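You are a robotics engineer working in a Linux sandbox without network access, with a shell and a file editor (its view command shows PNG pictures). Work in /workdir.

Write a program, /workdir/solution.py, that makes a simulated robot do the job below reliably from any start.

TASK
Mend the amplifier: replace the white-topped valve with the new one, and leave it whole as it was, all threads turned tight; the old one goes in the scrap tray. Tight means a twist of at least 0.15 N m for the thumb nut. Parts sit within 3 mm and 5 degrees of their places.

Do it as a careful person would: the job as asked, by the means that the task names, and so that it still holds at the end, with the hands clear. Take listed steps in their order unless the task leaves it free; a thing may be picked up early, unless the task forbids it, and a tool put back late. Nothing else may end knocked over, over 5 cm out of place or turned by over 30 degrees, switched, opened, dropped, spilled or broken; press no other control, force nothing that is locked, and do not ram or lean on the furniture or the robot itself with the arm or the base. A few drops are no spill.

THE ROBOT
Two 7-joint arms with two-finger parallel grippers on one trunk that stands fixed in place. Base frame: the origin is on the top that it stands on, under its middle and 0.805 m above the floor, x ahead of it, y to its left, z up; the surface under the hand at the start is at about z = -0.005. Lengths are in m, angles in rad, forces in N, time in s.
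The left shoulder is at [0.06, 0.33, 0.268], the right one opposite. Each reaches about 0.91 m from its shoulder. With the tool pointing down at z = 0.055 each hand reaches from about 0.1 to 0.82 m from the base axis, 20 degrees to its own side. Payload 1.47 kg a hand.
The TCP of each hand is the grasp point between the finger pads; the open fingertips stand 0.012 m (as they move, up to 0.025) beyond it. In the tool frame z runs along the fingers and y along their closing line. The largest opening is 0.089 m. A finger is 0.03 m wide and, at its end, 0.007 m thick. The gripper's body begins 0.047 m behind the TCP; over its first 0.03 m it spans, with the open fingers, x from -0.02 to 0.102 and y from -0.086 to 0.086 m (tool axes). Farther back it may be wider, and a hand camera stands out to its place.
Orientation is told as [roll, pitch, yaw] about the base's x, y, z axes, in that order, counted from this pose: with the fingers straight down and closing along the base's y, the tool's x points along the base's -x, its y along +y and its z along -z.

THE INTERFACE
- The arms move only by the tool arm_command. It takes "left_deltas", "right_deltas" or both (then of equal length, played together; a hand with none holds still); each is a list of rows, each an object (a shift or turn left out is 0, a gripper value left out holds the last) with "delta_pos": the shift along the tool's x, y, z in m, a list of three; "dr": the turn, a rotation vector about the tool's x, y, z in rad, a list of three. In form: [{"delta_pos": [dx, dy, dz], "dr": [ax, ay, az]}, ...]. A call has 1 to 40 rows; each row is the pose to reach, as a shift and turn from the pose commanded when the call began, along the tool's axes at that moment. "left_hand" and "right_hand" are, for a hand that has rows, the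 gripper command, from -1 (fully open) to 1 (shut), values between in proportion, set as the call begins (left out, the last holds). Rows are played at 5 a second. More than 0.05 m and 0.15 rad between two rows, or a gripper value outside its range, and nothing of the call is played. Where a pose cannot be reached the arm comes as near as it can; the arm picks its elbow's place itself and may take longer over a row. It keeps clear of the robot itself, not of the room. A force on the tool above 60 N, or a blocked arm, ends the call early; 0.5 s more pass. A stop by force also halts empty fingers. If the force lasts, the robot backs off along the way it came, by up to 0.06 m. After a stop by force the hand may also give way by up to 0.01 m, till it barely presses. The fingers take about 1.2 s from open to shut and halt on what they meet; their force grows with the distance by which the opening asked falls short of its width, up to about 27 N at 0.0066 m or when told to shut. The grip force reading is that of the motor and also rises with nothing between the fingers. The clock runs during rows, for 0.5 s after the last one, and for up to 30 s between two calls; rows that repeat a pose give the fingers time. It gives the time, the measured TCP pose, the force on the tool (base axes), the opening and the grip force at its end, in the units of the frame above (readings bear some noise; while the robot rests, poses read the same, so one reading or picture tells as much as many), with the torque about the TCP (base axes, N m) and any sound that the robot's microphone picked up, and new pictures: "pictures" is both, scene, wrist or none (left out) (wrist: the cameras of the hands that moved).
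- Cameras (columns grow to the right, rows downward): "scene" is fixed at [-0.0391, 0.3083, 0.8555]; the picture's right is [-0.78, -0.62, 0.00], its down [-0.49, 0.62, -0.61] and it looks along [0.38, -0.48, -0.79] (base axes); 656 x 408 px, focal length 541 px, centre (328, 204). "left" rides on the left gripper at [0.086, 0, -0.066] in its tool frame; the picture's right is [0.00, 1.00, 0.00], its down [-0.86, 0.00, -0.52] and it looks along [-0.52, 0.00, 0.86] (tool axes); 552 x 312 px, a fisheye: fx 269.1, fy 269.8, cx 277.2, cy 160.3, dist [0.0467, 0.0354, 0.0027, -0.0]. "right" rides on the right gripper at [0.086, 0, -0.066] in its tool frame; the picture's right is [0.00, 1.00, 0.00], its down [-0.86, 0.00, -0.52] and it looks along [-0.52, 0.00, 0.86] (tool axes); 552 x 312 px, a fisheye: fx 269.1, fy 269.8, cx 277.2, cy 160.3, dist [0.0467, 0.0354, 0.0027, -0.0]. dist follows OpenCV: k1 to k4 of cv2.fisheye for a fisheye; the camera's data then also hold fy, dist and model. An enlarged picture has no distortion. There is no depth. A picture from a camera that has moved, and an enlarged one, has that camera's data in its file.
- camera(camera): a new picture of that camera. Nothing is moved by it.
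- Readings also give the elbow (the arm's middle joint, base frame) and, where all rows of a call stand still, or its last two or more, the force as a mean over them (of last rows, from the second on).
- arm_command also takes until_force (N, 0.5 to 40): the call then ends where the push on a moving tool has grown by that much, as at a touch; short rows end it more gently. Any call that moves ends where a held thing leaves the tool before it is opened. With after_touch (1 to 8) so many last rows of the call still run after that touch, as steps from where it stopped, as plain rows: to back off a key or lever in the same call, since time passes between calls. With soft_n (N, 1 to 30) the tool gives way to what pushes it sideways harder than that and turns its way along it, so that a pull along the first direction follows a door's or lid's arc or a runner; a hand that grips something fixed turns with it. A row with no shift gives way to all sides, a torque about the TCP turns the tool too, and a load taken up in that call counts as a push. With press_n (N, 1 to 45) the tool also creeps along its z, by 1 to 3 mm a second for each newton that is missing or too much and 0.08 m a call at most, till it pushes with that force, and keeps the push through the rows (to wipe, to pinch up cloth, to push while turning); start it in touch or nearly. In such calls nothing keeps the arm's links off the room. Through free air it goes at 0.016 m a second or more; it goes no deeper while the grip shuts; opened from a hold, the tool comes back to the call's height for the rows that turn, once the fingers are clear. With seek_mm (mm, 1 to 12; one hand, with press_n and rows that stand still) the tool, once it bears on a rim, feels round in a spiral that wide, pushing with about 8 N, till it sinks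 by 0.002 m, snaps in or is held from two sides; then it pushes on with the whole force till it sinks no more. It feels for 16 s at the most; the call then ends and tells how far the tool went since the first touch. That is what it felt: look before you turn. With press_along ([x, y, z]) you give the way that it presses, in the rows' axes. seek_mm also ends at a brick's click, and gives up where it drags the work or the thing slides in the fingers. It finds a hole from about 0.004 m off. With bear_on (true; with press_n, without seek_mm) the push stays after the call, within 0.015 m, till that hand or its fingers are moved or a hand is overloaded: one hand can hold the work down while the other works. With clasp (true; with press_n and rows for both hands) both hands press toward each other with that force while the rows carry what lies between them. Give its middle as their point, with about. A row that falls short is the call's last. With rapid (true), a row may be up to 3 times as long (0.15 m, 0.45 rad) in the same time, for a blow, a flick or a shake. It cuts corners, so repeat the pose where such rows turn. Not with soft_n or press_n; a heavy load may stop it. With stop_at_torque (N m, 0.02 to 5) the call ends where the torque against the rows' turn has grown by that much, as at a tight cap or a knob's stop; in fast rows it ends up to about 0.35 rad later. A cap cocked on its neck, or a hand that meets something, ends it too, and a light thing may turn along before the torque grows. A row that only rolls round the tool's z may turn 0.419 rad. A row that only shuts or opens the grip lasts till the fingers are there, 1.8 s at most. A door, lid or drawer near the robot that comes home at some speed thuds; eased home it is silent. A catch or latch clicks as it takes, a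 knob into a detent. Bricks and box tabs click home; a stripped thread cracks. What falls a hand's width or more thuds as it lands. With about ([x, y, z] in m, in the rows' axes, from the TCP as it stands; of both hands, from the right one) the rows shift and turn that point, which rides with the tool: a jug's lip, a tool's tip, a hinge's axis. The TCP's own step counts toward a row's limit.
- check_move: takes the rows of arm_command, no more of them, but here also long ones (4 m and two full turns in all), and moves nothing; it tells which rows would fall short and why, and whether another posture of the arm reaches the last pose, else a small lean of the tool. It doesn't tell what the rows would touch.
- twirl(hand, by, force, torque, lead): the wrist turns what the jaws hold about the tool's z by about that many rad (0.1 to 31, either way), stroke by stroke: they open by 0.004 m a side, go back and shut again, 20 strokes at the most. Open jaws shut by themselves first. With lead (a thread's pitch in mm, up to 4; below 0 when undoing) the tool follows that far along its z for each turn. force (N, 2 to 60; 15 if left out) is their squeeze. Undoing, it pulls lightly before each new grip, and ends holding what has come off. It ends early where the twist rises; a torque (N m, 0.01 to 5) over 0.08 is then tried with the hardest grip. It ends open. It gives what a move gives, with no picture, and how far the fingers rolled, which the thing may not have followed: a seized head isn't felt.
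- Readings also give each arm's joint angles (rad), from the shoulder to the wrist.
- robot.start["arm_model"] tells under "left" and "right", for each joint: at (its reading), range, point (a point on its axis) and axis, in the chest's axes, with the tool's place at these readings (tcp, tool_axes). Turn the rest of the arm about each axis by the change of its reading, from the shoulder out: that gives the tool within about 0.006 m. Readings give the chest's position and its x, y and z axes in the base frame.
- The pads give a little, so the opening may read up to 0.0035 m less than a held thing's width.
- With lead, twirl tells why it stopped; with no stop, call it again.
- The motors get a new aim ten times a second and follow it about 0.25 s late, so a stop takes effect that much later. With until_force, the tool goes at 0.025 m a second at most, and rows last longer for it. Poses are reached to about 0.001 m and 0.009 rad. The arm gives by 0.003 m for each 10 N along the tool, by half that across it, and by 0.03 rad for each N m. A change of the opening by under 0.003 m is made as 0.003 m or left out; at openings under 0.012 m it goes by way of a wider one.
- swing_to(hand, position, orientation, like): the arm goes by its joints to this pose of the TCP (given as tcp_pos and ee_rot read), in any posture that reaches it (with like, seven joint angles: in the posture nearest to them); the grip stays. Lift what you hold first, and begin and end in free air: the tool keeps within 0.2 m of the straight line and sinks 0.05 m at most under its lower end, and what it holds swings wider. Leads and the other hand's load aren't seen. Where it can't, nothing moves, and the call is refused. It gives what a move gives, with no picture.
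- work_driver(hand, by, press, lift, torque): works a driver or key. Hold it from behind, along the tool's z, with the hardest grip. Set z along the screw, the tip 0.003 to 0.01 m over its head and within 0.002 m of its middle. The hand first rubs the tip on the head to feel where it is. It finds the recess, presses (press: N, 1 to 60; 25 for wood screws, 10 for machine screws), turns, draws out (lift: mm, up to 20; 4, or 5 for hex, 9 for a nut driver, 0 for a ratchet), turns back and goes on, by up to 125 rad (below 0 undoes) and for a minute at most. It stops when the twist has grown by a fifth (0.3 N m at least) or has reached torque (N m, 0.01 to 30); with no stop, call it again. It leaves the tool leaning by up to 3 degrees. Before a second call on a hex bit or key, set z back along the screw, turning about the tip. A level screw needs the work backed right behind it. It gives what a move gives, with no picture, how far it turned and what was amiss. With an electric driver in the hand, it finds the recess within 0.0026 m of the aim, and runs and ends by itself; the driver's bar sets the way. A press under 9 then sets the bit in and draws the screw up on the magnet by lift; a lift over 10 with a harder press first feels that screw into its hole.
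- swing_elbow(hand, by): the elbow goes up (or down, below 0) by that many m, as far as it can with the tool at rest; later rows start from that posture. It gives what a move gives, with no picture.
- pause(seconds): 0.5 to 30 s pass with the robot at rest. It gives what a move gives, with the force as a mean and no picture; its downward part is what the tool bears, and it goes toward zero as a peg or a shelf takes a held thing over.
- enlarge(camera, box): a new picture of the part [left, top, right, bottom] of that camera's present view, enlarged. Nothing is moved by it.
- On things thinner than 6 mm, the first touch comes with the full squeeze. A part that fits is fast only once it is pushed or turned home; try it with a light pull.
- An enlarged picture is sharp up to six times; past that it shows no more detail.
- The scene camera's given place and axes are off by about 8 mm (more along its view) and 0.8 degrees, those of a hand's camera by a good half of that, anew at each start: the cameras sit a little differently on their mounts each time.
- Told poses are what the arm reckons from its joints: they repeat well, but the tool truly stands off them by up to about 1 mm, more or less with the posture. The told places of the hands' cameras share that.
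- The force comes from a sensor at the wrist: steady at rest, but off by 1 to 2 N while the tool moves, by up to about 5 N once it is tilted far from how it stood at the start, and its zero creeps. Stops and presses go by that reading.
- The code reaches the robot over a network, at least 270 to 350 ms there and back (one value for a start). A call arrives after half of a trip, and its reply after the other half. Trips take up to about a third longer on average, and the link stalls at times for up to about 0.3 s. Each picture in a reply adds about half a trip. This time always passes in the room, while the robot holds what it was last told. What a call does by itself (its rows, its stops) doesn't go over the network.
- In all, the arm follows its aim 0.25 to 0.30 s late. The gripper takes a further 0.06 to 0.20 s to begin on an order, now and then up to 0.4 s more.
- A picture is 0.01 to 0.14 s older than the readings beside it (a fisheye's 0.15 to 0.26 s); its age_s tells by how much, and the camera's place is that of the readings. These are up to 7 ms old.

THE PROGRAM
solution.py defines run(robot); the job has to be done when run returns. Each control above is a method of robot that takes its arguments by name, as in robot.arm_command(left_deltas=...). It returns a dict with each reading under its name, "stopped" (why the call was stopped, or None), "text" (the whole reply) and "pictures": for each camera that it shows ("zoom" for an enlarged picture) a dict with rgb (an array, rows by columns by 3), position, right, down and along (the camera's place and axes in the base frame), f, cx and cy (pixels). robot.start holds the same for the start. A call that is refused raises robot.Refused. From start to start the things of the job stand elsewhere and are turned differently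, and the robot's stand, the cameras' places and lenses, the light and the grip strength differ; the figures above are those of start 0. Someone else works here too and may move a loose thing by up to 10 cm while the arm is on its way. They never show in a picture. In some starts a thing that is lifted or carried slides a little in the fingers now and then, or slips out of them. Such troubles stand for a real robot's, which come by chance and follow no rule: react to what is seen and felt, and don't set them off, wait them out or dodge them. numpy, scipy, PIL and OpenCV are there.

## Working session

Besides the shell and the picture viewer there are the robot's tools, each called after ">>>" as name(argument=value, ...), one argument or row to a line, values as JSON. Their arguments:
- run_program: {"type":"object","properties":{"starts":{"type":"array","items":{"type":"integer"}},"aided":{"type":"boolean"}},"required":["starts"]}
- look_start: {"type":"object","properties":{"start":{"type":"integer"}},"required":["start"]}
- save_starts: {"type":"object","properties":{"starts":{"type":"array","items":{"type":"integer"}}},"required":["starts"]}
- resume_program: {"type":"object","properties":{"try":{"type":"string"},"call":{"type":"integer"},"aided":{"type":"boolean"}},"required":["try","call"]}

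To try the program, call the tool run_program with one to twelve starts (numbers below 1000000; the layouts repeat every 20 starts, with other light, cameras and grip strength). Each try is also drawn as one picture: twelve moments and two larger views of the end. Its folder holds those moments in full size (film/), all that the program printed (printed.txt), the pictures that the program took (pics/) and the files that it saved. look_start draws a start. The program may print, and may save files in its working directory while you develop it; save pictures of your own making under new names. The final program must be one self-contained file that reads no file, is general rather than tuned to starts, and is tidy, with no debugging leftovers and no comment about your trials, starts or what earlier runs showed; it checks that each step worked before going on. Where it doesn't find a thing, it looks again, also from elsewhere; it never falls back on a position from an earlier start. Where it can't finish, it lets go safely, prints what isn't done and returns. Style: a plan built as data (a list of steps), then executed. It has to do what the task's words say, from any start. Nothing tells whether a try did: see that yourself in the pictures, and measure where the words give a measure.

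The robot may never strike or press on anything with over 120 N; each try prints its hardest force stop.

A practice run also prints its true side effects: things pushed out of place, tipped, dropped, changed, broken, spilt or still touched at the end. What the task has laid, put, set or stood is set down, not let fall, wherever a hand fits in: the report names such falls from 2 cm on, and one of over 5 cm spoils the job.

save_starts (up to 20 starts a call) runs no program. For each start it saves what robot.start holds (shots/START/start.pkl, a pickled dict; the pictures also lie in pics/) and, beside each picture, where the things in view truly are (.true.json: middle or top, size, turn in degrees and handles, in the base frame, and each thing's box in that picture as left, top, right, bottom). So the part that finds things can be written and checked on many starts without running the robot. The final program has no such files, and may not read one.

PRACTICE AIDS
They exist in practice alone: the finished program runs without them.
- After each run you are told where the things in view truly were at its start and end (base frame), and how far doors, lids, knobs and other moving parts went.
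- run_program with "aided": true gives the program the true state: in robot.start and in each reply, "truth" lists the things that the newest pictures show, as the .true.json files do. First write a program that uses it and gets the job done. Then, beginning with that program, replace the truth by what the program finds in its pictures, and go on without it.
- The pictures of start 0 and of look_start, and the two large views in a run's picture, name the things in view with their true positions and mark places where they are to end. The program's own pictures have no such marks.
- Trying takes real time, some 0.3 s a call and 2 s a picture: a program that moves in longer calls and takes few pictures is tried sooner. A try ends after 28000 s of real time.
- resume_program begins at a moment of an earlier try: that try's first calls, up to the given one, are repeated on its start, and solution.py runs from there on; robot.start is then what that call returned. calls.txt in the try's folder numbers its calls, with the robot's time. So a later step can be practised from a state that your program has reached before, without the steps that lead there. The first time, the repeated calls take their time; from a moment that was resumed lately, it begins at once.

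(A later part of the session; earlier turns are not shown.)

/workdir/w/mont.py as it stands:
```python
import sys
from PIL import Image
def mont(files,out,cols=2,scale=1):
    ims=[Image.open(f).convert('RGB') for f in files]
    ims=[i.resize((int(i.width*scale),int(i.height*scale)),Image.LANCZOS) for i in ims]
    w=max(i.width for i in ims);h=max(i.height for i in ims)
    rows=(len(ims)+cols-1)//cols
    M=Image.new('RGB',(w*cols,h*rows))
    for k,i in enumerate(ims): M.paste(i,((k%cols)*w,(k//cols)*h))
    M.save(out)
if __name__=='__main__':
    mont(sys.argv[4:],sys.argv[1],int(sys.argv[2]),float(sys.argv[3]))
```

View /workdir/w/a.png

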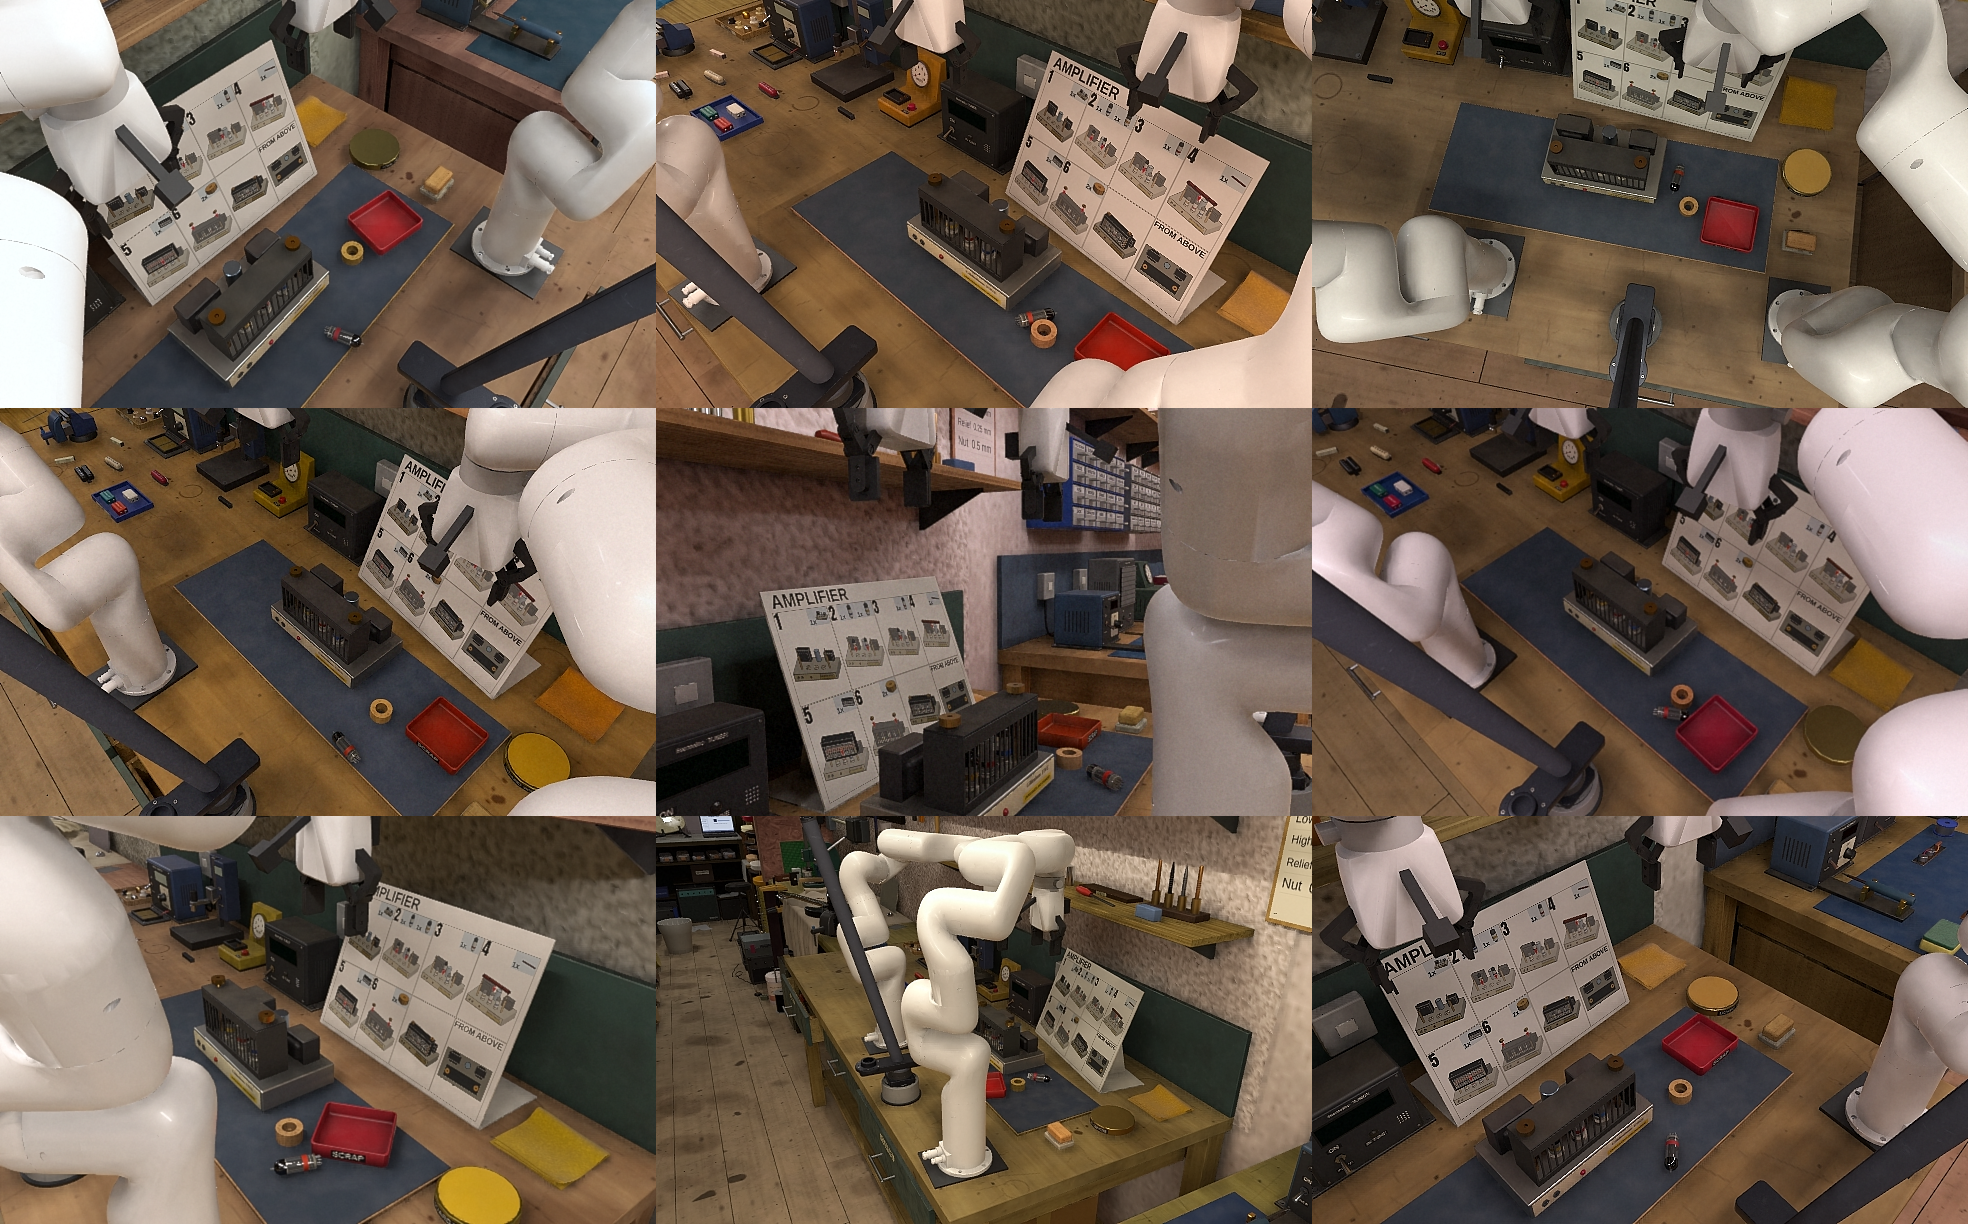

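View /workdir/w/b.png

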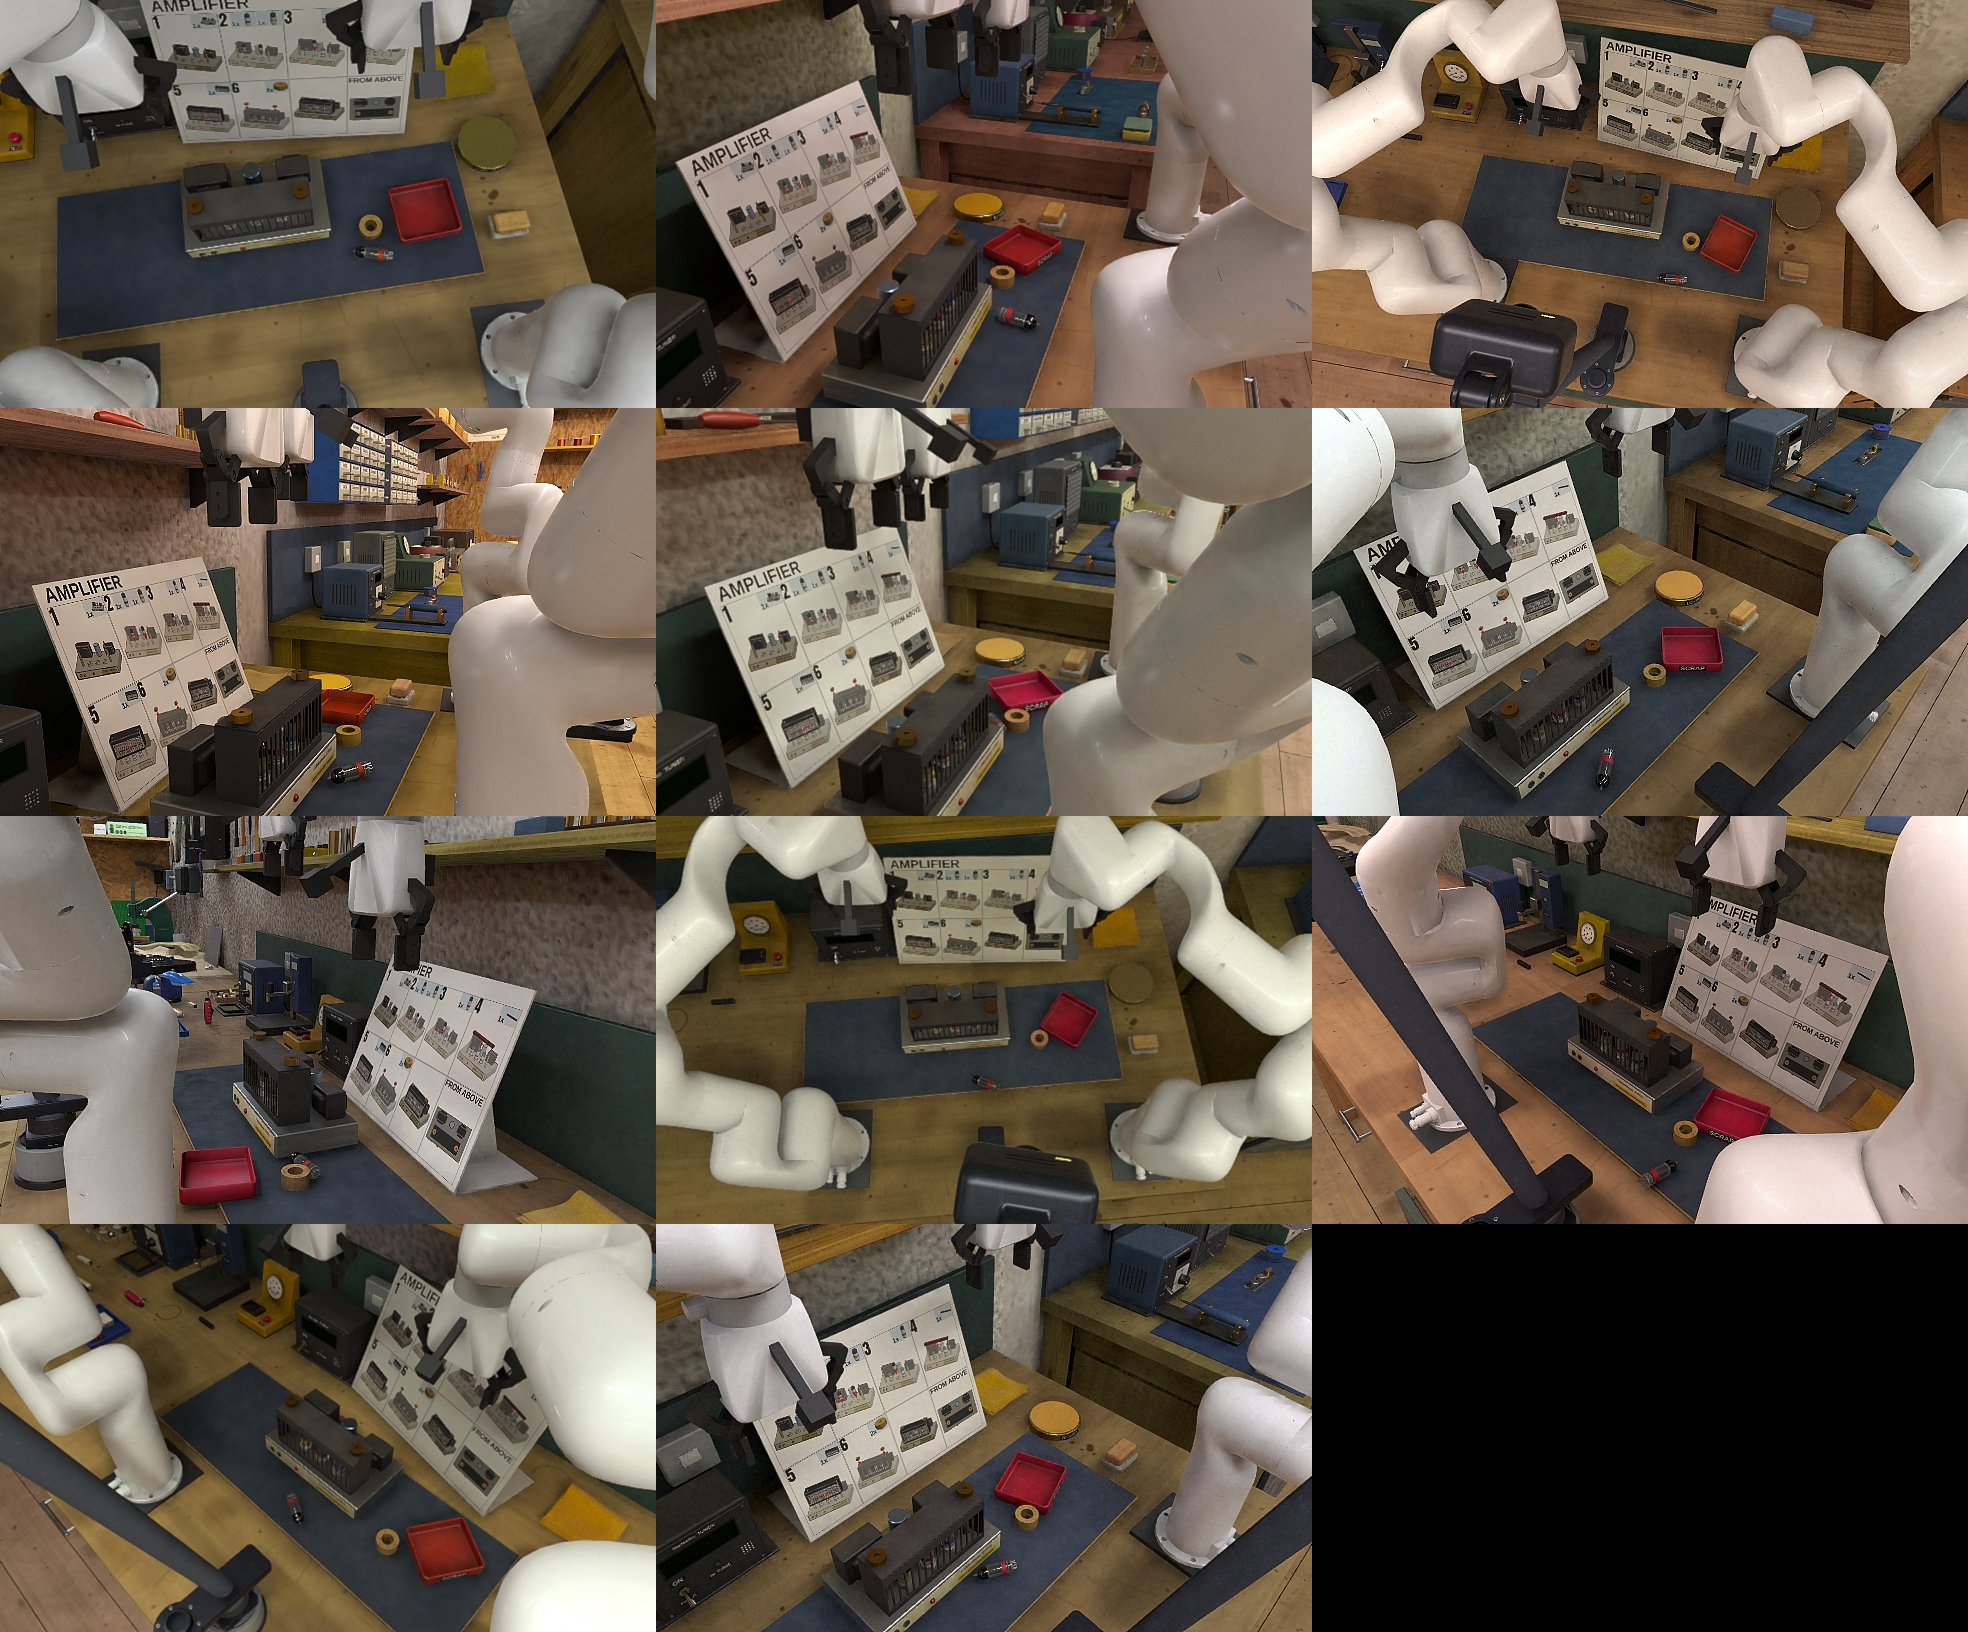

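```bash
cd /workdir; grep -E "^---|amplifier \[|new valve|scrap tray.*0.025|white|mains|preamp|board" w/truth.txt | cut -c1-110 | awk '{printf "%s\n",$0}' | sed 's/\[0.021, 0.021, 0.07\]//; s/\[0.25, 0.14, 0.145\]//; s/\[0.74, 0.26, 0.029\]//; s/\[0.11, 0.1, 0.025\]//' | tail -n +35; grep -v "^---" w/truth.txt | sed 's/\[.*//' | sort | uniq -c
cat > solution.py <<'E'
def run(robot):
    for box in ([370,80,470,175],[440,110,560,230],[340,150,470,260],[490,130,620,240],[410,200,570,310],[240,160,420,315],[340,295,420,355]):
        robot.enlarge(camera="scene", box=box)
E
```

```text
--- 5
--- 6
   amplifier [0.345, 0.056, 0.076]  -87.0 0 [0.004, 0.149]
   amplifier board [0.3, 0.043, 0.009]  -87.0 0 [-0.005, 0.024]
   mains valve [0.317, 0.01, 0.08] [0.021, 0.021, 0.065] -87.0 0 [0.048, 0.113]
   new valve [0.264, -0.206, 0.014]  72.0 90 [0.003, 0.025]
   preamp valve [0.312, 0.098, 0.076] [0.021, 0.021, 0.056] -87.0 0 [0.048, 0.104]
   scrap tray [0.368, -0.199, 0.016]  -47.0 0 [0.004, 0.029]
   white-topped valve [0.315, 0.054, 0.083]  -87.0 0 [0.048, 0.118]
--- 7
   amplifier [0.353, 0.103, 0.077]  -85.0 0 [0.005, 0.15]
   amplifier board [0.309, 0.089, 0.01]  -85.0 0 [-0.004, 0.025]
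   new valve [0.379, -0.086, 0.015]  50.0 90 [0.004, 0.026]
   preamp valve [0.319, 0.144, 0.077] [0.021, 0.021, 0.056] -85.0 0 [0.049, 0.105]
   rosewood fingerboard blank [0.669, 0.079, 0.482] [0.24, 0.056, 0.012] 91.0 180 [0.476, 0.488]
   white-topped valve [0.323, 0.1, 0.084]  -85.0 0 [0.049, 0.119]
--- 8
   amplifier [0.347, 0.107, 0.074]  -83.0 0 [0.001, 0.146]
   amplifier board [0.304, 0.092, 0.007]  -83.0 0 [-0.008, 0.021]
   mains valve [0.323, 0.06, 0.078] [0.021, 0.021, 0.065] -83.0 0 [0.046, 0.111]
   new valve [0.222, -0.003, 0.012]  47.0 90 [0.001, 0.023]
   preamp valve [0.313, 0.147, 0.074] [0.021, 0.021, 0.056] -83.0 0 [0.046, 0.102]
   scrap tray [0.368, -0.198, 0.014]  -83.0 0 [0.001, 0.026]
   white-topped valve [0.318, 0.103, 0.081]  -83.0 0 [0.046, 0.116]
--- 9
   amplifier [0.353, 0.085, 0.08]  -88.0 0 [0.008, 0.153]
   amplifier board [0.309, 0.073, 0.013]  -88.0 0 [-0.001, 0.028]
   new valve [0.25, -0.111, 0.018]  -13.0 90 [0.007, 0.03]
   scrap tray [0.315, -0.211, 0.02]  95.0 0 [0.008, 0.033]
--- 10
   amplifier [0.371, 0.165, 0.076]  -89.0 0 [0.003, 0.148]
   amplifier board [0.326, 0.154, 0.009]  -89.0 0 [-0.006, 0.023]
   mains valve [0.341, 0.121, 0.08] [0.021, 0.021, 0.065] -89.0 0 [0.047, 0.112]
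   new valve [0.253, 0.064, 0.014]  84.0 90 [0.003, 0.024]
   preamp valve [0.34, 0.209, 0.075] [0.021, 0.021, 0.056] -89.0 0 [0.047, 0.103]
   scrap tray [0.303, -0.125, 0.016]  -111.0 0 [0.003, 0.028]
   white-topped valve [0.341, 0.165, 0.082]  -89.0 0 [0.047, 0.117]
--- 11
   amplifier [0.328, 0.079, 0.074]  -86.0 0 [0.002, 0.147]
   amplifier board [0.284, 0.065, 0.007]  -86.0 0 [-0.007, 0.022]
   new valve [0.181, -0.097, 0.012]  10.0 90 [0.001, 0.023]
   scrap tray [0.294, -0.208, 0.014]  165.0 0 [0.002, 0.027]
--- 12
   amplifier [0.363, 0.118, 0.078]  -96.0 0 [0.006, 0.151]
   amplifier board [0.317, 0.113, 0.011]  -96.0 0 [-0.003, 0.026]
   mains valve [0.328, 0.078, 0.083] [0.021, 0.021, 0.065] -96.0 0 [0.05, 0.115]
   new valve [0.249, 0.052, 0.016]  -47.0 90 [0.005, 0.027]
   preamp valve [0.338, 0.165, 0.078] [0.021, 0.021, 0.056] -96.0 0 [0.05, 0.106]
   white-topped valve [0.333, 0.122, 0.085]  -96.0 0 [0.05, 0.12]
--- 13
   amplifier [0.318, 0.128, 0.077]  -97.0 0 [0.005, 0.15]
   amplifier board [0.272, 0.123, 0.01]  -97.0 0 [-0.004, 0.025]
   mains valve [0.283, 0.088, 0.081] [0.021, 0.021, 0.065] -97.0 0 [0.049, 0.114]
   new valve [0.267, -0.042, 0.015]  43.0 90 [0.004, 0.026]
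   preamp valve [0.293, 0.175, 0.077] [0.021, 0.021, 0.056] -97.0 0 [0.049, 0.105]
   rosewood fingerboard blank [0.613, 0.023, 0.482] [0.24, 0.056, 0.012] -97.0 0 [0.476, 0.488]
   scrap tray [0.239, -0.147, 0.017]  -142.0 0 [0.005, 0.03]
   white-topped valve [0.288, 0.131, 0.084]  -97.0 0 [0.049, 0.119]
--- 14
   amplifier [0.351, 0.055, 0.075]  -86.0 0 [0.002, 0.147]
   amplifier board [0.307, 0.042, 0.008]  -86.0 0 [-0.007, 0.022]
   mains valve [0.324, 0.009, 0.079] [0.021, 0.021, 0.065] -86.0 0 [0.047, 0.112]
   new valve [0.22, 0.052, 0.013]  37.0 90 [0.002, 0.024]
   preamp valve [0.318, 0.097, 0.075] [0.021, 0.021, 0.056] -86.0 0 [0.047, 0.103]
   scrap tray [0.296, -0.24, 0.015]  -135.0 0 [0.002, 0.027]
   white-topped valve [0.321, 0.053, 0.082]  -86.0 0 [0.047, 0.117]
--- 15
   new valve [0.325, -0.161, 0.01]  9.0 90 [-0.001, 0.021]
   preamp valve [0.343, 0.049, 0.072] [0.021, 0.021, 0.056] -92.0 0 [0.044, 0.1]
   white-topped valve [0.341, 0.005, 0.079]  -92.0 0 [0.044, 0.114]
--- 16
   amplifier [0.347, 0.076, 0.076]  -86.0 0 [0.003, 0.148]
   amplifier board [0.303, 0.063, 0.009]  -86.0 0 [-0.006, 0.023]
   new valve [0.193, 0.008, 0.014]  -21.0 90 [0.003, 0.025]
   rosewood fingerboard blank [0.644, 0.052, 0.48] [0.24, 0.056, 0.012] -88.0 0 [0.474, 0.486]
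   scrap tray [0.341, -0.196, 0.016]  146.0 0 [0.003, 0.028]
--- 17
   amplifier [0.354, 0.172, 0.081]  -92.0 0 [0.009, 0.154]
   mains valve [0.322, 0.129, 0.085] [0.021, 0.021, 0.065] -92.0 0 [0.053, 0.118]
   new valve [0.19, -0.043, 0.019]  78.0 90 [0.006, 0.032]
   preamp valve [0.326, 0.217, 0.081] [0.021, 0.021, 0.056] -92.0 0 [0.053, 0.109]
   scrap tray [0.364, -0.059, 0.021]  -76.0 0 [0.009, 0.034]
   white-topped valve [0.324, 0.173, 0.088]  -92.0 0 [0.053, 0.123]
--- 18
   amplifier [0.334, 0.092, 0.077]  -90.0 0 [0.005, 0.15]
   amplifier board [0.289, 0.083, 0.01]  -90.0 0 [-0.004, 0.025]
   mains valve [0.304, 0.048, 0.081] [0.021, 0.021, 0.065] -90.0 0 [0.049, 0.114]
   new valve [0.203, 0.064, 0.015]  -28.0 90 [0.004, 0.026]
   preamp valve [0.304, 0.136, 0.077] [0.021, 0.021, 0.056] -90.0 0 [0.049, 0.105]
   scrap tray [0.324, -0.185, 0.017]  -34.0 0 [0.005, 0.03]
   white-topped valve [0.304, 0.092, 0.084]  -90.0 0 [0.049, 0.119]
--- 19
   amplifier [0.323, 0.052, 0.072]  -86.0 0 [-0.001, 0.144]
   amplifier board [0.279, 0.038, 0.005]  -86.0 0 [-0.01, 0.019]
   mains valve [0.297, 0.006, 0.076] [0.021, 0.021, 0.065] -86.0 0 [0.043, 0.108]
   new valve [0.233, -0.035, 0.01]  -25.0 90 [-0.001, 0.021]
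   preamp valve [0.29, 0.093, 0.071] [0.021, 0.021, 0.056] -86.0 0 [0.043, 0.099]
   scrap tray [0.323, -0.21, 0.012]  -67.0 0 [-0.001, 0.024]
   white-topped valve [0.294, 0.05, 0.078]  -86.0 0 [0.043, 0.113]
     17    amplifier 
     16    amplifier board 
     17    amplifier leaflet 
      1    battery tester 
      2    battery tester test button 
     11    bench tuner switch 
      2    bushing drift 
      5    felt polishing block 
     11    fret file 
     11    fret rubber 
     23    guitar slide 
     13    mains valve 
     19    new valve 
     10    open wax tin 
      1    pin punch 
      2    polishing cloth 
     15    preamp valve 
      9    punch stand 
      3    rosewood fingerboard blank 
     34    scrap tray 
     38    thumb nut 
     19    valve cage 
     15    white-topped valve 
```

>>> run_program(
  starts=[1],
  aided=true,
)

```text
start 1: the program ran to its end; ended at 4 s after 7 calls; force stops 0; side effects: none; picture: runs/003_start1/film.png
truly, at the start (base frame, m): valve cage middle [0.335, 0.024, 0.093], turned -96.0 degrees; preamp valve middle [0.34, 0.068, 0.077], turned -96.0 degrees; mains valve middle [0.33, -0.02, 0.081], turned -96.0 degrees; new valve middle [0.298, -0.14, 0.015], turned 52.0 degrees; thumb nut middle [0.344, 0.105, 0.145], turned -96.0 degrees; thumb nut middle [0.326, -0.058, 0.145], turned -96.0 degrees; white-topped valve middle [0.335, 0.024, 0.084], turned -96.0 degrees; scrap tray top [0.316, -0.281, 0.008], turned -96.0 degrees; fret rubber middle [0.541, -0.271, 0.488], turned -93.0 degrees; amplifier leaflet middle [0.55, -0.135, 0.139], turned -103.0 degrees; amplifier middle [0.365, 0.02, 0.077], turned -96.0 degrees; amplifier board middle [0.319, 0.016, 0.01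], turned -96.0 degrees; scrap tray middle [0.316, -0.281, 0.017], turned -96.0 degrees; bench tuner switch middle [0.572, 0.274, 0.04], turned to -0.0 degrees (shut 0.0, open 50.0); open wax tin middle [0.38, -0.424, 0.005], turned -96.0 degrees; polishing cloth middle [0.548, -0.43, -0.001], its own corners [[0.498, -0.365, -0.004], [0.495, -0.372, -0.002], [0.499, -0.372, 0.0], [0.507, -0.368, 0.0]], 28% lying open
truly, at the end (base frame, m): valve cage middle [0.335, 0.024, 0.093], turned -96.0 degrees; preamp valve middle [0.34, 0.068, 0.077], turned -96.0 degrees; mains valve middle [0.33, -0.02, 0.081], turned -96.0 degrees; new valve middle [0.298, -0.14, 0.015], turned 52.0 degrees; thumb nut middle [0.344, 0.105, 0.145], turned -96.0 degrees; thumb nut middle [0.326, -0.058, 0.145], turned -96.0 degrees; white-topped valve middle [0.335, 0.024, 0.084], turned -96.0 degrees; scrap tray top [0.316, -0.281, 0.008], turned -96.0 degrees; fret rubber middle [0.541, -0.271, 0.488], turned -93.0 degrees; amplifier leaflet middle [0.55, -0.135, 0.139], turned -103.0 degrees; amplifier middle [0.365, 0.02, 0.077], turned -96.0 degrees; amplifier board middle [0.319, 0.016, 0.01], turned -96.0 degrees; scrap tray middle [0.316, -0.281, 0.017], turned -96.0 degrees; bench tuner switch middle [0.572, 0.274, 0.04], turned to -0.0 degrees (shut 0.0, open 50.0); open wax tin middle [0.38, -0.424, 0.005], turned -96.0 degrees; polishing cloth middle [0.548, -0.43, -0.001], its own corners [[0.498, -0.365, -0.004], [0.495, -0.372, -0.002], [0.499, -0.372, 0.0], [0.507, -0.368, 0.0]], 28% lying open
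truly, parts that move: bench tuner switch turns from 0 (shut) to 50 (open) degrees: -0 at the start, -0 to -0 on the way, -0 at the end
```

```bash
cd /workdir; ls runs/003_start1 runs/003_start1/pics; cat runs/003_start1/calls.txt; python3 w/mont.py w/a.png 3 1 runs/003_start1/pics/*zoom*.png; cat runs/003_start1/pics/001*.json | cut -c1-600
```

```text
runs/003_start1:
calls.txt
film
film.png
pics
printed.txt
solution.py

runs/003_start1/pics:
000_left.json
000_left.png
000_right.json
000_right.png
000_scene.json
000_scene.png
001_zoom.json
001_zoom.png
002_zoom.json
002_zoom.png
003_zoom.json
003_zoom.png
004_zoom.json
004_zoom.png
005_zoom.json
005_zoom.png
006_zoom.json
006_zoom.png
007_zoom.json
007_zoom.png
1 0.2 s enlarge
2 0.7 s enlarge
3 1.3 s enlarge
4 1.8 s enlarge
5 2.4 s enlarge
6 2.9 s enlarge
7 3.4 s enlarge
{"position": [-0.1862, -0.3945, 0.7504], "right": [0.6026, -0.7981, 0.0], "down": [-0.5345, -0.4035, -0.7426], "along": [0.5927, 0.4475, -0.6697], "f": 2407.1, "cx": -67.1, "cy": 532.5, "age_s": 0.12}
```

View /workdir/w/a.png

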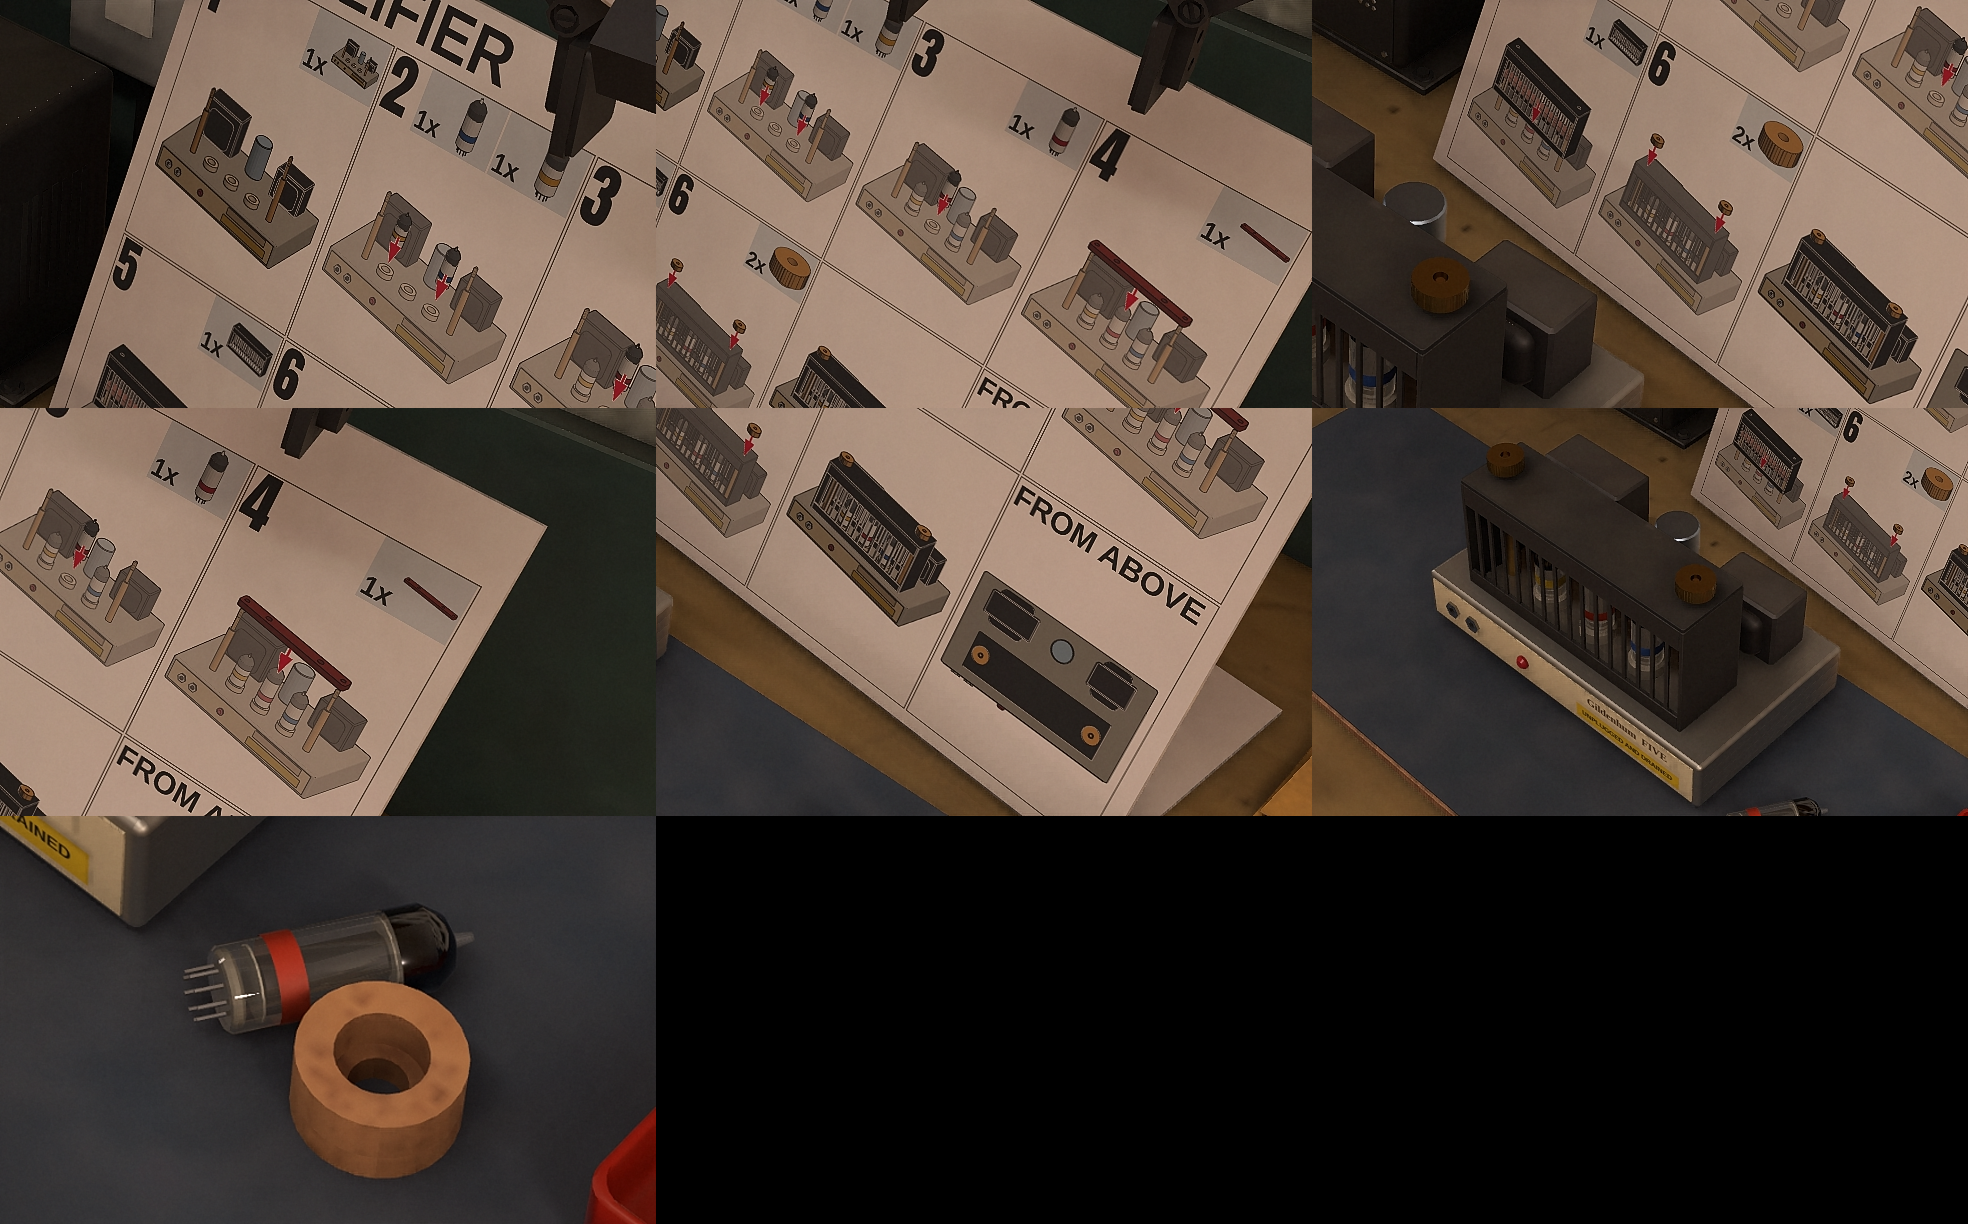

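```bash
cd /workdir; cat > w/lib0.py <<'E'
import numpy as np, cv2, pickle, json
from scipy.spatial.transform import Rotation as Rot
np.set_printoptions(precision=4, suppress=True, linewidth=160)
DOWN = np.diag([-1.0, 1.0, -1.0])
def Rz(a): return Rot.from_rotvec([0,0,a]).as_matrix()
def Ry(a): return Rot.from_rotvec([0,a,0]).as_matrix()
def Rx(a): return Rot.from_rotvec([a,0,0]).as_matrix()
def down(yaw, lean=0.0): return Rz(yaw) @ Ry(lean) @ DOWN
LOG=[]
class Hand:
    def __init__(s, robot, side):
        s.robot, s.side = robot, side
        s.take(robot.start)
    def take(s, r):
        s.r = r
        k=s.side
        if k+'_tcp_pos' in r:
            s.p = np.array(r[k+'_tcp_pos']); s.R = Rot.from_euler('xyz', r[k+'_ee_rot']).as_matrix() @ DOWN
            s.w = r[k+'_width']; s.f=np.array(r[k+'_ft_force']); s.t=np.array(r[k+'_ft_torque']); s.q=r.get(k+'_joint angles')
        return r
    def say(s, tag='', full=False):
        r=s.r
        known=('clock','left_','right_','chest')
        extra=[l for l in r['text'].split('\n') if not l.startswith(known)]
        print(tag, s.side, 't',r.get('clock'),'p', s.p, 'rpy', r.get(s.side+'_ee_rot'), 'w', s.w, 'g',r.get(s.side+'_grip_force'),'f', s.f, 'tq', s.t, 'q',s.q, 'stop', r['stopped'], extra)
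        if full: print(r['text']); print(list(r.keys()))
    def rows(s, p, R, step=0.04, turn=0.14):
        d = s.R.T @ (np.asarray(p) - s.p); w = Rot.from_matrix(s.R.T @ R).as_rotvec()
        n = int(max(1, np.ceil(np.linalg.norm(d)/step), np.ceil(np.linalg.norm(w)/turn)))
        return [{'delta_pos': (d*i/n).tolist(), 'dr': (w*i/n).tolist()} for i in range(1, n+1)]
    def cmd(s, rows, grip=None, **kw):
        kw[s.side+'_deltas']=rows
        if grip is not None: kw[s.side+'_hand']=float(grip)
        return s.take(s.robot.arm_command(**kw))
    def go(s, p=None, R=None, step=0.04, turn=0.14, grip=None, hold=0, **kw):
        p = s.p if p is None else p; R = s.R if R is None else R
        rows=s.rows(p,R,step,turn)
        while len(rows)+hold>40:
            s.cmd(rows[:30],grip,**kw)
            if s.r['stopped']: return s.r
            rows=s.rows(p,R,step,turn)
        return s.cmd(rows+rows[-1:]*hold,grip,**kw)
    def open(s, w):
        return s.cmd([{}], grip=float(np.clip(1-2*w/0.0888,-1,1)))
    def pic(s, tag=''):
        r=s.robot.camera(camera=s.side); P=r['pictures'][s.side]
        LOG.append(dict(tag=tag,side=s.side,p=s.p,R=s.R,pic=P,truth=r.get('truth'))); return P
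    def zoom(s, box, tag=''):
        r=s.robot.enlarge(camera=s.side, box=[int(b) for b in box]); P=r['pictures']['zoom']
        LOG.append(dict(tag=tag,side=s.side,p=s.p,R=s.R,pic=P,box=box,truth=r.get('truth'))); return P
    def px(s, X):
        P=s.robot.start['pictures'].get(s.side) if 'pictures' in s.robot.start else None
        if P is None or 'dist' not in P:
            if not hasattr(s,'P0'): s.P0=s.pic()
            P=s.P0
        c=s.R.T@(np.asarray(X)-s.p)-np.array([0.086,0,-0.066])
        v=np.array([[0,1,0],[-.856,0,-.517],[-.517,0,.856]])@c
        r=np.hypot(v[0],v[1]); th=np.arctan2(r,v[2]); k=P['dist']
        td=th*(1+k[0]*th**2+k[1]*th**4+k[2]*th**6+k[3]*th**8)
        return np.array([P['cx']+P['f']*td*v[0]/r, P['cy']+P['fy']*td*v[1]/r])
    def zoomat(s, X, k=4, tag=''):
        u,v=s.px(X); w,h=276/k,156/k
        u=np.clip(u,w,552-w); v=np.clip(v,h,312-h)
        return s.zoom([u-w,v-h,u+w,v+h],tag)
def scene_zoom(robot,X,k=5):
    P=robot.start.get('pictures',{}).get('scene')
    if P is None:
        P=robot.camera(camera='scene')['pictures']['scene']; robot.start.setdefault('pictures',{})['scene']=P
    d=np.asarray(X)-P['position']; z=d@P['along']
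    u=P['cx']+P['f']*(d@P['right'])/z; v=P['cy']+P['f']*(d@P['down'])/z
    w,h=328/k,204/k
    u=np.clip(u,w,656-w); v=np.clip(v,h,408-h)
    return robot.enlarge(camera='scene',box=[int(u-w),int(v-h),int(u+w),int(v+h)])
def save(): pickle.dump(LOG,open('log.pkl','wb'))
E
cat > w/e1.py <<'E'
def run(robot):
    print(str(robot.start['truth'])[:600])
    L,Rr=Hand(robot,'left'),Hand(robot,'right')
    Rr.go([0.25,-0.25,0.30],down(0)); Rr.say('park',True)
    n=np.array([0.309,0.144,0.145])
    L.go([0.30,0.062,0.30],down(0)); L.say(); L.pic()
    L.go(n+[0,0,0.06],down(0)); L.say(); 
    for i in range(3):
        L.go(n+[0,0,0.06],down(0)); L.say('fix')
    L.pic(); P=L.zoomat(n,4); print({k:v for k,v in P.items() if k!='rgb'},P['rgb'].shape)
    P=L.zoom([0,0,552,312]); print({k:v for k,v in P.items() if k!='rgb'},P['rgb'].shape)
    P=L.zoom([200,100,300,200]); print({k:v for k,v in P.items() if k!='rgb'},P['rgb'].shape)
    for w in (0.06,0.04,0.02,0.0):
        L.open(w); L.say('open %.3f'%w); L.pic()
    L.zoomat(L.p,3)
    L.go([0.28,0.25,0.3],down(0),grip=-1)
    v=np.array([0.182,0.006,0.014])
    Rr.go(v+[0.0,0,0.2],down(0)); Rr.say(); Rr.pic()
    Rr.go(v+[0.0,0,0.07],down(0)); Rr.say(); Rr.pic(); Rr.zoomat(v,2)
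    save()
E
cat w/lib0.py w/e1.py > solution.py
```

```text
(no output)
```

>>> run_program(
  starts=[0],
  aided=true,
)

```text
start 0: the program ran to its end; ended at 26 s after 26 calls; force stops 0; side effects: none; picture: runs/004_start0/film.png
truly, at the start (base frame, m): valve cage middle [0.309, 0.062, 0.092], turned -90.0 degrees; preamp valve middle [0.309, 0.106, 0.076], turned -90.0 degrees; mains valve middle [0.308, 0.018, 0.08], turned -90.0 degrees; new valve middle [0.182, 0.006, 0.014], turned -73.0 degrees; thumb nut middle [0.309, 0.144, 0.145], turned 70.0 degrees; thumb nut middle [0.308, -0.02, 0.144], turned -90.0 degrees; white-topped valve middle [0.309, 0.062, 0.083], turned -90.0 degrees; scrap tray top [0.266, -0.227, 0.008], turned 77.0 degrees; fret file middle [0.563, 0.024, 0.482], turned -83.0 degrees; guitar slide middle [0.575, 0.181, 0.505], turned -91.0 degrees; amplifier middle [0.339, 0.062, 0.076], turned -90.0 degrees; amplifier leaflet middle [0.543, -0.048, 0.138], turned -94.0 degrees; amplifier board middle [0.293, 0.052, 0.009], turned -90.0 degrees; scrap tray middle [0.266, -0.227, 0.016], turned 77.0 degrees; bench tuner switch middle [0.518, 0.335, 0.039], turned to -0.0 degrees (shut 0.0, open 50.0)
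truly, at the end (base frame, m): valve cage middle [0.309, 0.062, 0.092], turned -90.0 degrees; preamp valve middle [0.309, 0.106, 0.076], turned -90.0 degrees; mains valve middle [0.308, 0.018, 0.08], turned -90.0 degrees; new valve middle [0.182, 0.006, 0.014], turned -73.0 degrees; thumb nut middle [0.309, 0.144, 0.145], turned 70.0 degrees; thumb nut middle [0.308, -0.02, 0.144], turned -90.0 degrees; white-topped valve middle [0.309, 0.062, 0.083], turned -90.0 degrees; scrap tray top [0.266, -0.227, 0.008], turned 77.0 degrees; amplifier board middle [0.293, 0.052, 0.009], turned -90.0 degrees; amplifier middle [0.339, 0.062, 0.076], turned -90.0 degrees; scrap tray middle [0.266, -0.227, 0.016], turned 77.0 degrees; cloths drawer middle [0.04, -0.126, -0.134], slid to 0.0504 (shut 0.0, open 0.336); amplifier leaflet middle [0.543, -0.048, 0.138], turned -94.0 degrees; bench tuner switch middle [0.518, 0.335, 0.039], turned to -0.0 degrees (shut 0.0, open 50.0); fret file middle [0.563, 0.024, 0.482], turned -83.0 degrees; felt polishing block middle [0.24, -0.378, 0.013], turned -90.0 degrees
truly, parts that move: bench tuner switch turns from 0 (shut) to 50 (open) degrees: -0 at the start, -0 to -0 on the way, -0 at the end; cloths drawer slides from 0 (shut) to 336 (open) mm: 50.4 at the start, 50.4 to 50.4 on the way, 50.4 at the end
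ix left t 9.1 p [0.309  0.1433 0.2048] rpy [0.0, 0.0, 0.0] w 0.0888 g 0.0 f [ 0.  -0.2  0.2] tq [ 0.04 -0.01  0.01] q [0.948, -0.55, -0.278, 2.595, -0.162, 1.086, -2.356] stop None ["left joints allow a turn about the tool's z of: [1.571, -6.283]"]
{'position': array([0.2222, 0.1422, 0.2699]), 'right': array([0.0008, 1.    , 0.0002]), 'down': array([ 0.8562, -0.0008,  0.5167]), 'along': array([ 0.5167, -0.0002, -0.8562]), 'f': 1043.6, 'cx': 272.5, 'cy': 216.5, 'age_s': 0.201} (552, 552, 3)
{'position': array([0.2222, 0.1422, 0.2699]), 'right': array([0.0008, 1.    , 0.0002]), 'down': array([ 0.8562, -0.0008,  0.5167]), 'along': array([ 0.5167, -0.0002, -0.8562]), 'f': 173.4, 'cx': 277.9, 'cy': 281.1, 'age_s': 0.196} (552, 552, 3)
{'position': array([0.2222, 0.1422, 0.2699]), 'right': array([0.0008, 1.    , 0.0002]), 'down': array([ 0.8562, -0.0008,  0.5167]), 'along': array([ 0.5167, -0.0002, -0.8562]), 'f': 1436.4, 'cx': 428.2, 'cy': 333.4, 'age_s': 0.191} (552, 552, 3)
open 0.060 left t 12.4 p [0.309  0.1433 0.2047] rpy [0.0, 0.0, 0.0] w 0.06 g 0.1 f [ 0.1 -0.3 -0.2] tq [0.05 0.01 0.  ] q [0.948, -0.55, -0.278, 2.597, -0.162, 1.086, -2.356] stop None ["left joints allow a turn about the tool's z of: [1.571, -6.283]"]
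open 0.040 left t 14.4 p [0.309  0.1433 0.2047] rpy [0.0, 0.0, 0.0] w 0.04 g 0.0 f [ 0.  -0.1 -0.1] tq [ 0.03 -0.01  0.01] q [0.948, -0.55, -0.278, 2.597, -0.162, 1.084, -2.356] stop None ["left joints allow a turn about the tool's z of: [1.571, -6.283]"]
open 0.020 left t 16.3 p [0.309  0.1433 0.2047] rpy [0.0, 0.0, 0.0] w 0.02 g 0.2 f [-0.2  0.1  0. ] tq [-0.01 -0.03 -0.01] q [0.948, -0.55, -0.278, 2.597, -0.162, 1.084, -2.356] stop None ["left joints allow a turn about the tool's z of: [1.571, -6.283]"]
open 0.000 left t 18.2 p [0.309  0.1433 0.2046] rpy [0.0, 0.0, 0.0] w 0.0 g 21.9 f [ 0.1 -0.2  0. ] tq [0.04 0.   0.01] q [0.948, -0.55, -0.278, 2.597, -0.162, 1.084, -2.356] stop None ["left joints allow a turn about the tool's z of: [1.571, -6.283]"]
 right t 23.2 p [0.1822 0.0058 0.2135] rpy [-0.002, 0.0, 0.002] w 0.0888 g 0.0 f [ 0.3 -0.1  0.2] tq [0.02 0.05 0.  ] q [1.201, -0.363, 0.021, 2.445, 0.007, 1.061, -1.927] stop None ["right joints allow a turn about the tool's z of: [5.76, -1.222]"]
 right t 25.4 p [0.1819 0.0052 0.0841] rpy [-0.002, 0.0, 0.0] w 0.0888 g 0.0 f [0.4 0.  0.4] tq [0.01 0.06 0.01] q [1.187, -0.113, 0.037, 2.635, 0.007, 0.621, -1.925] stop None ["right joints allow a turn about the tool's z of: [5.061, -1.047]"]
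```

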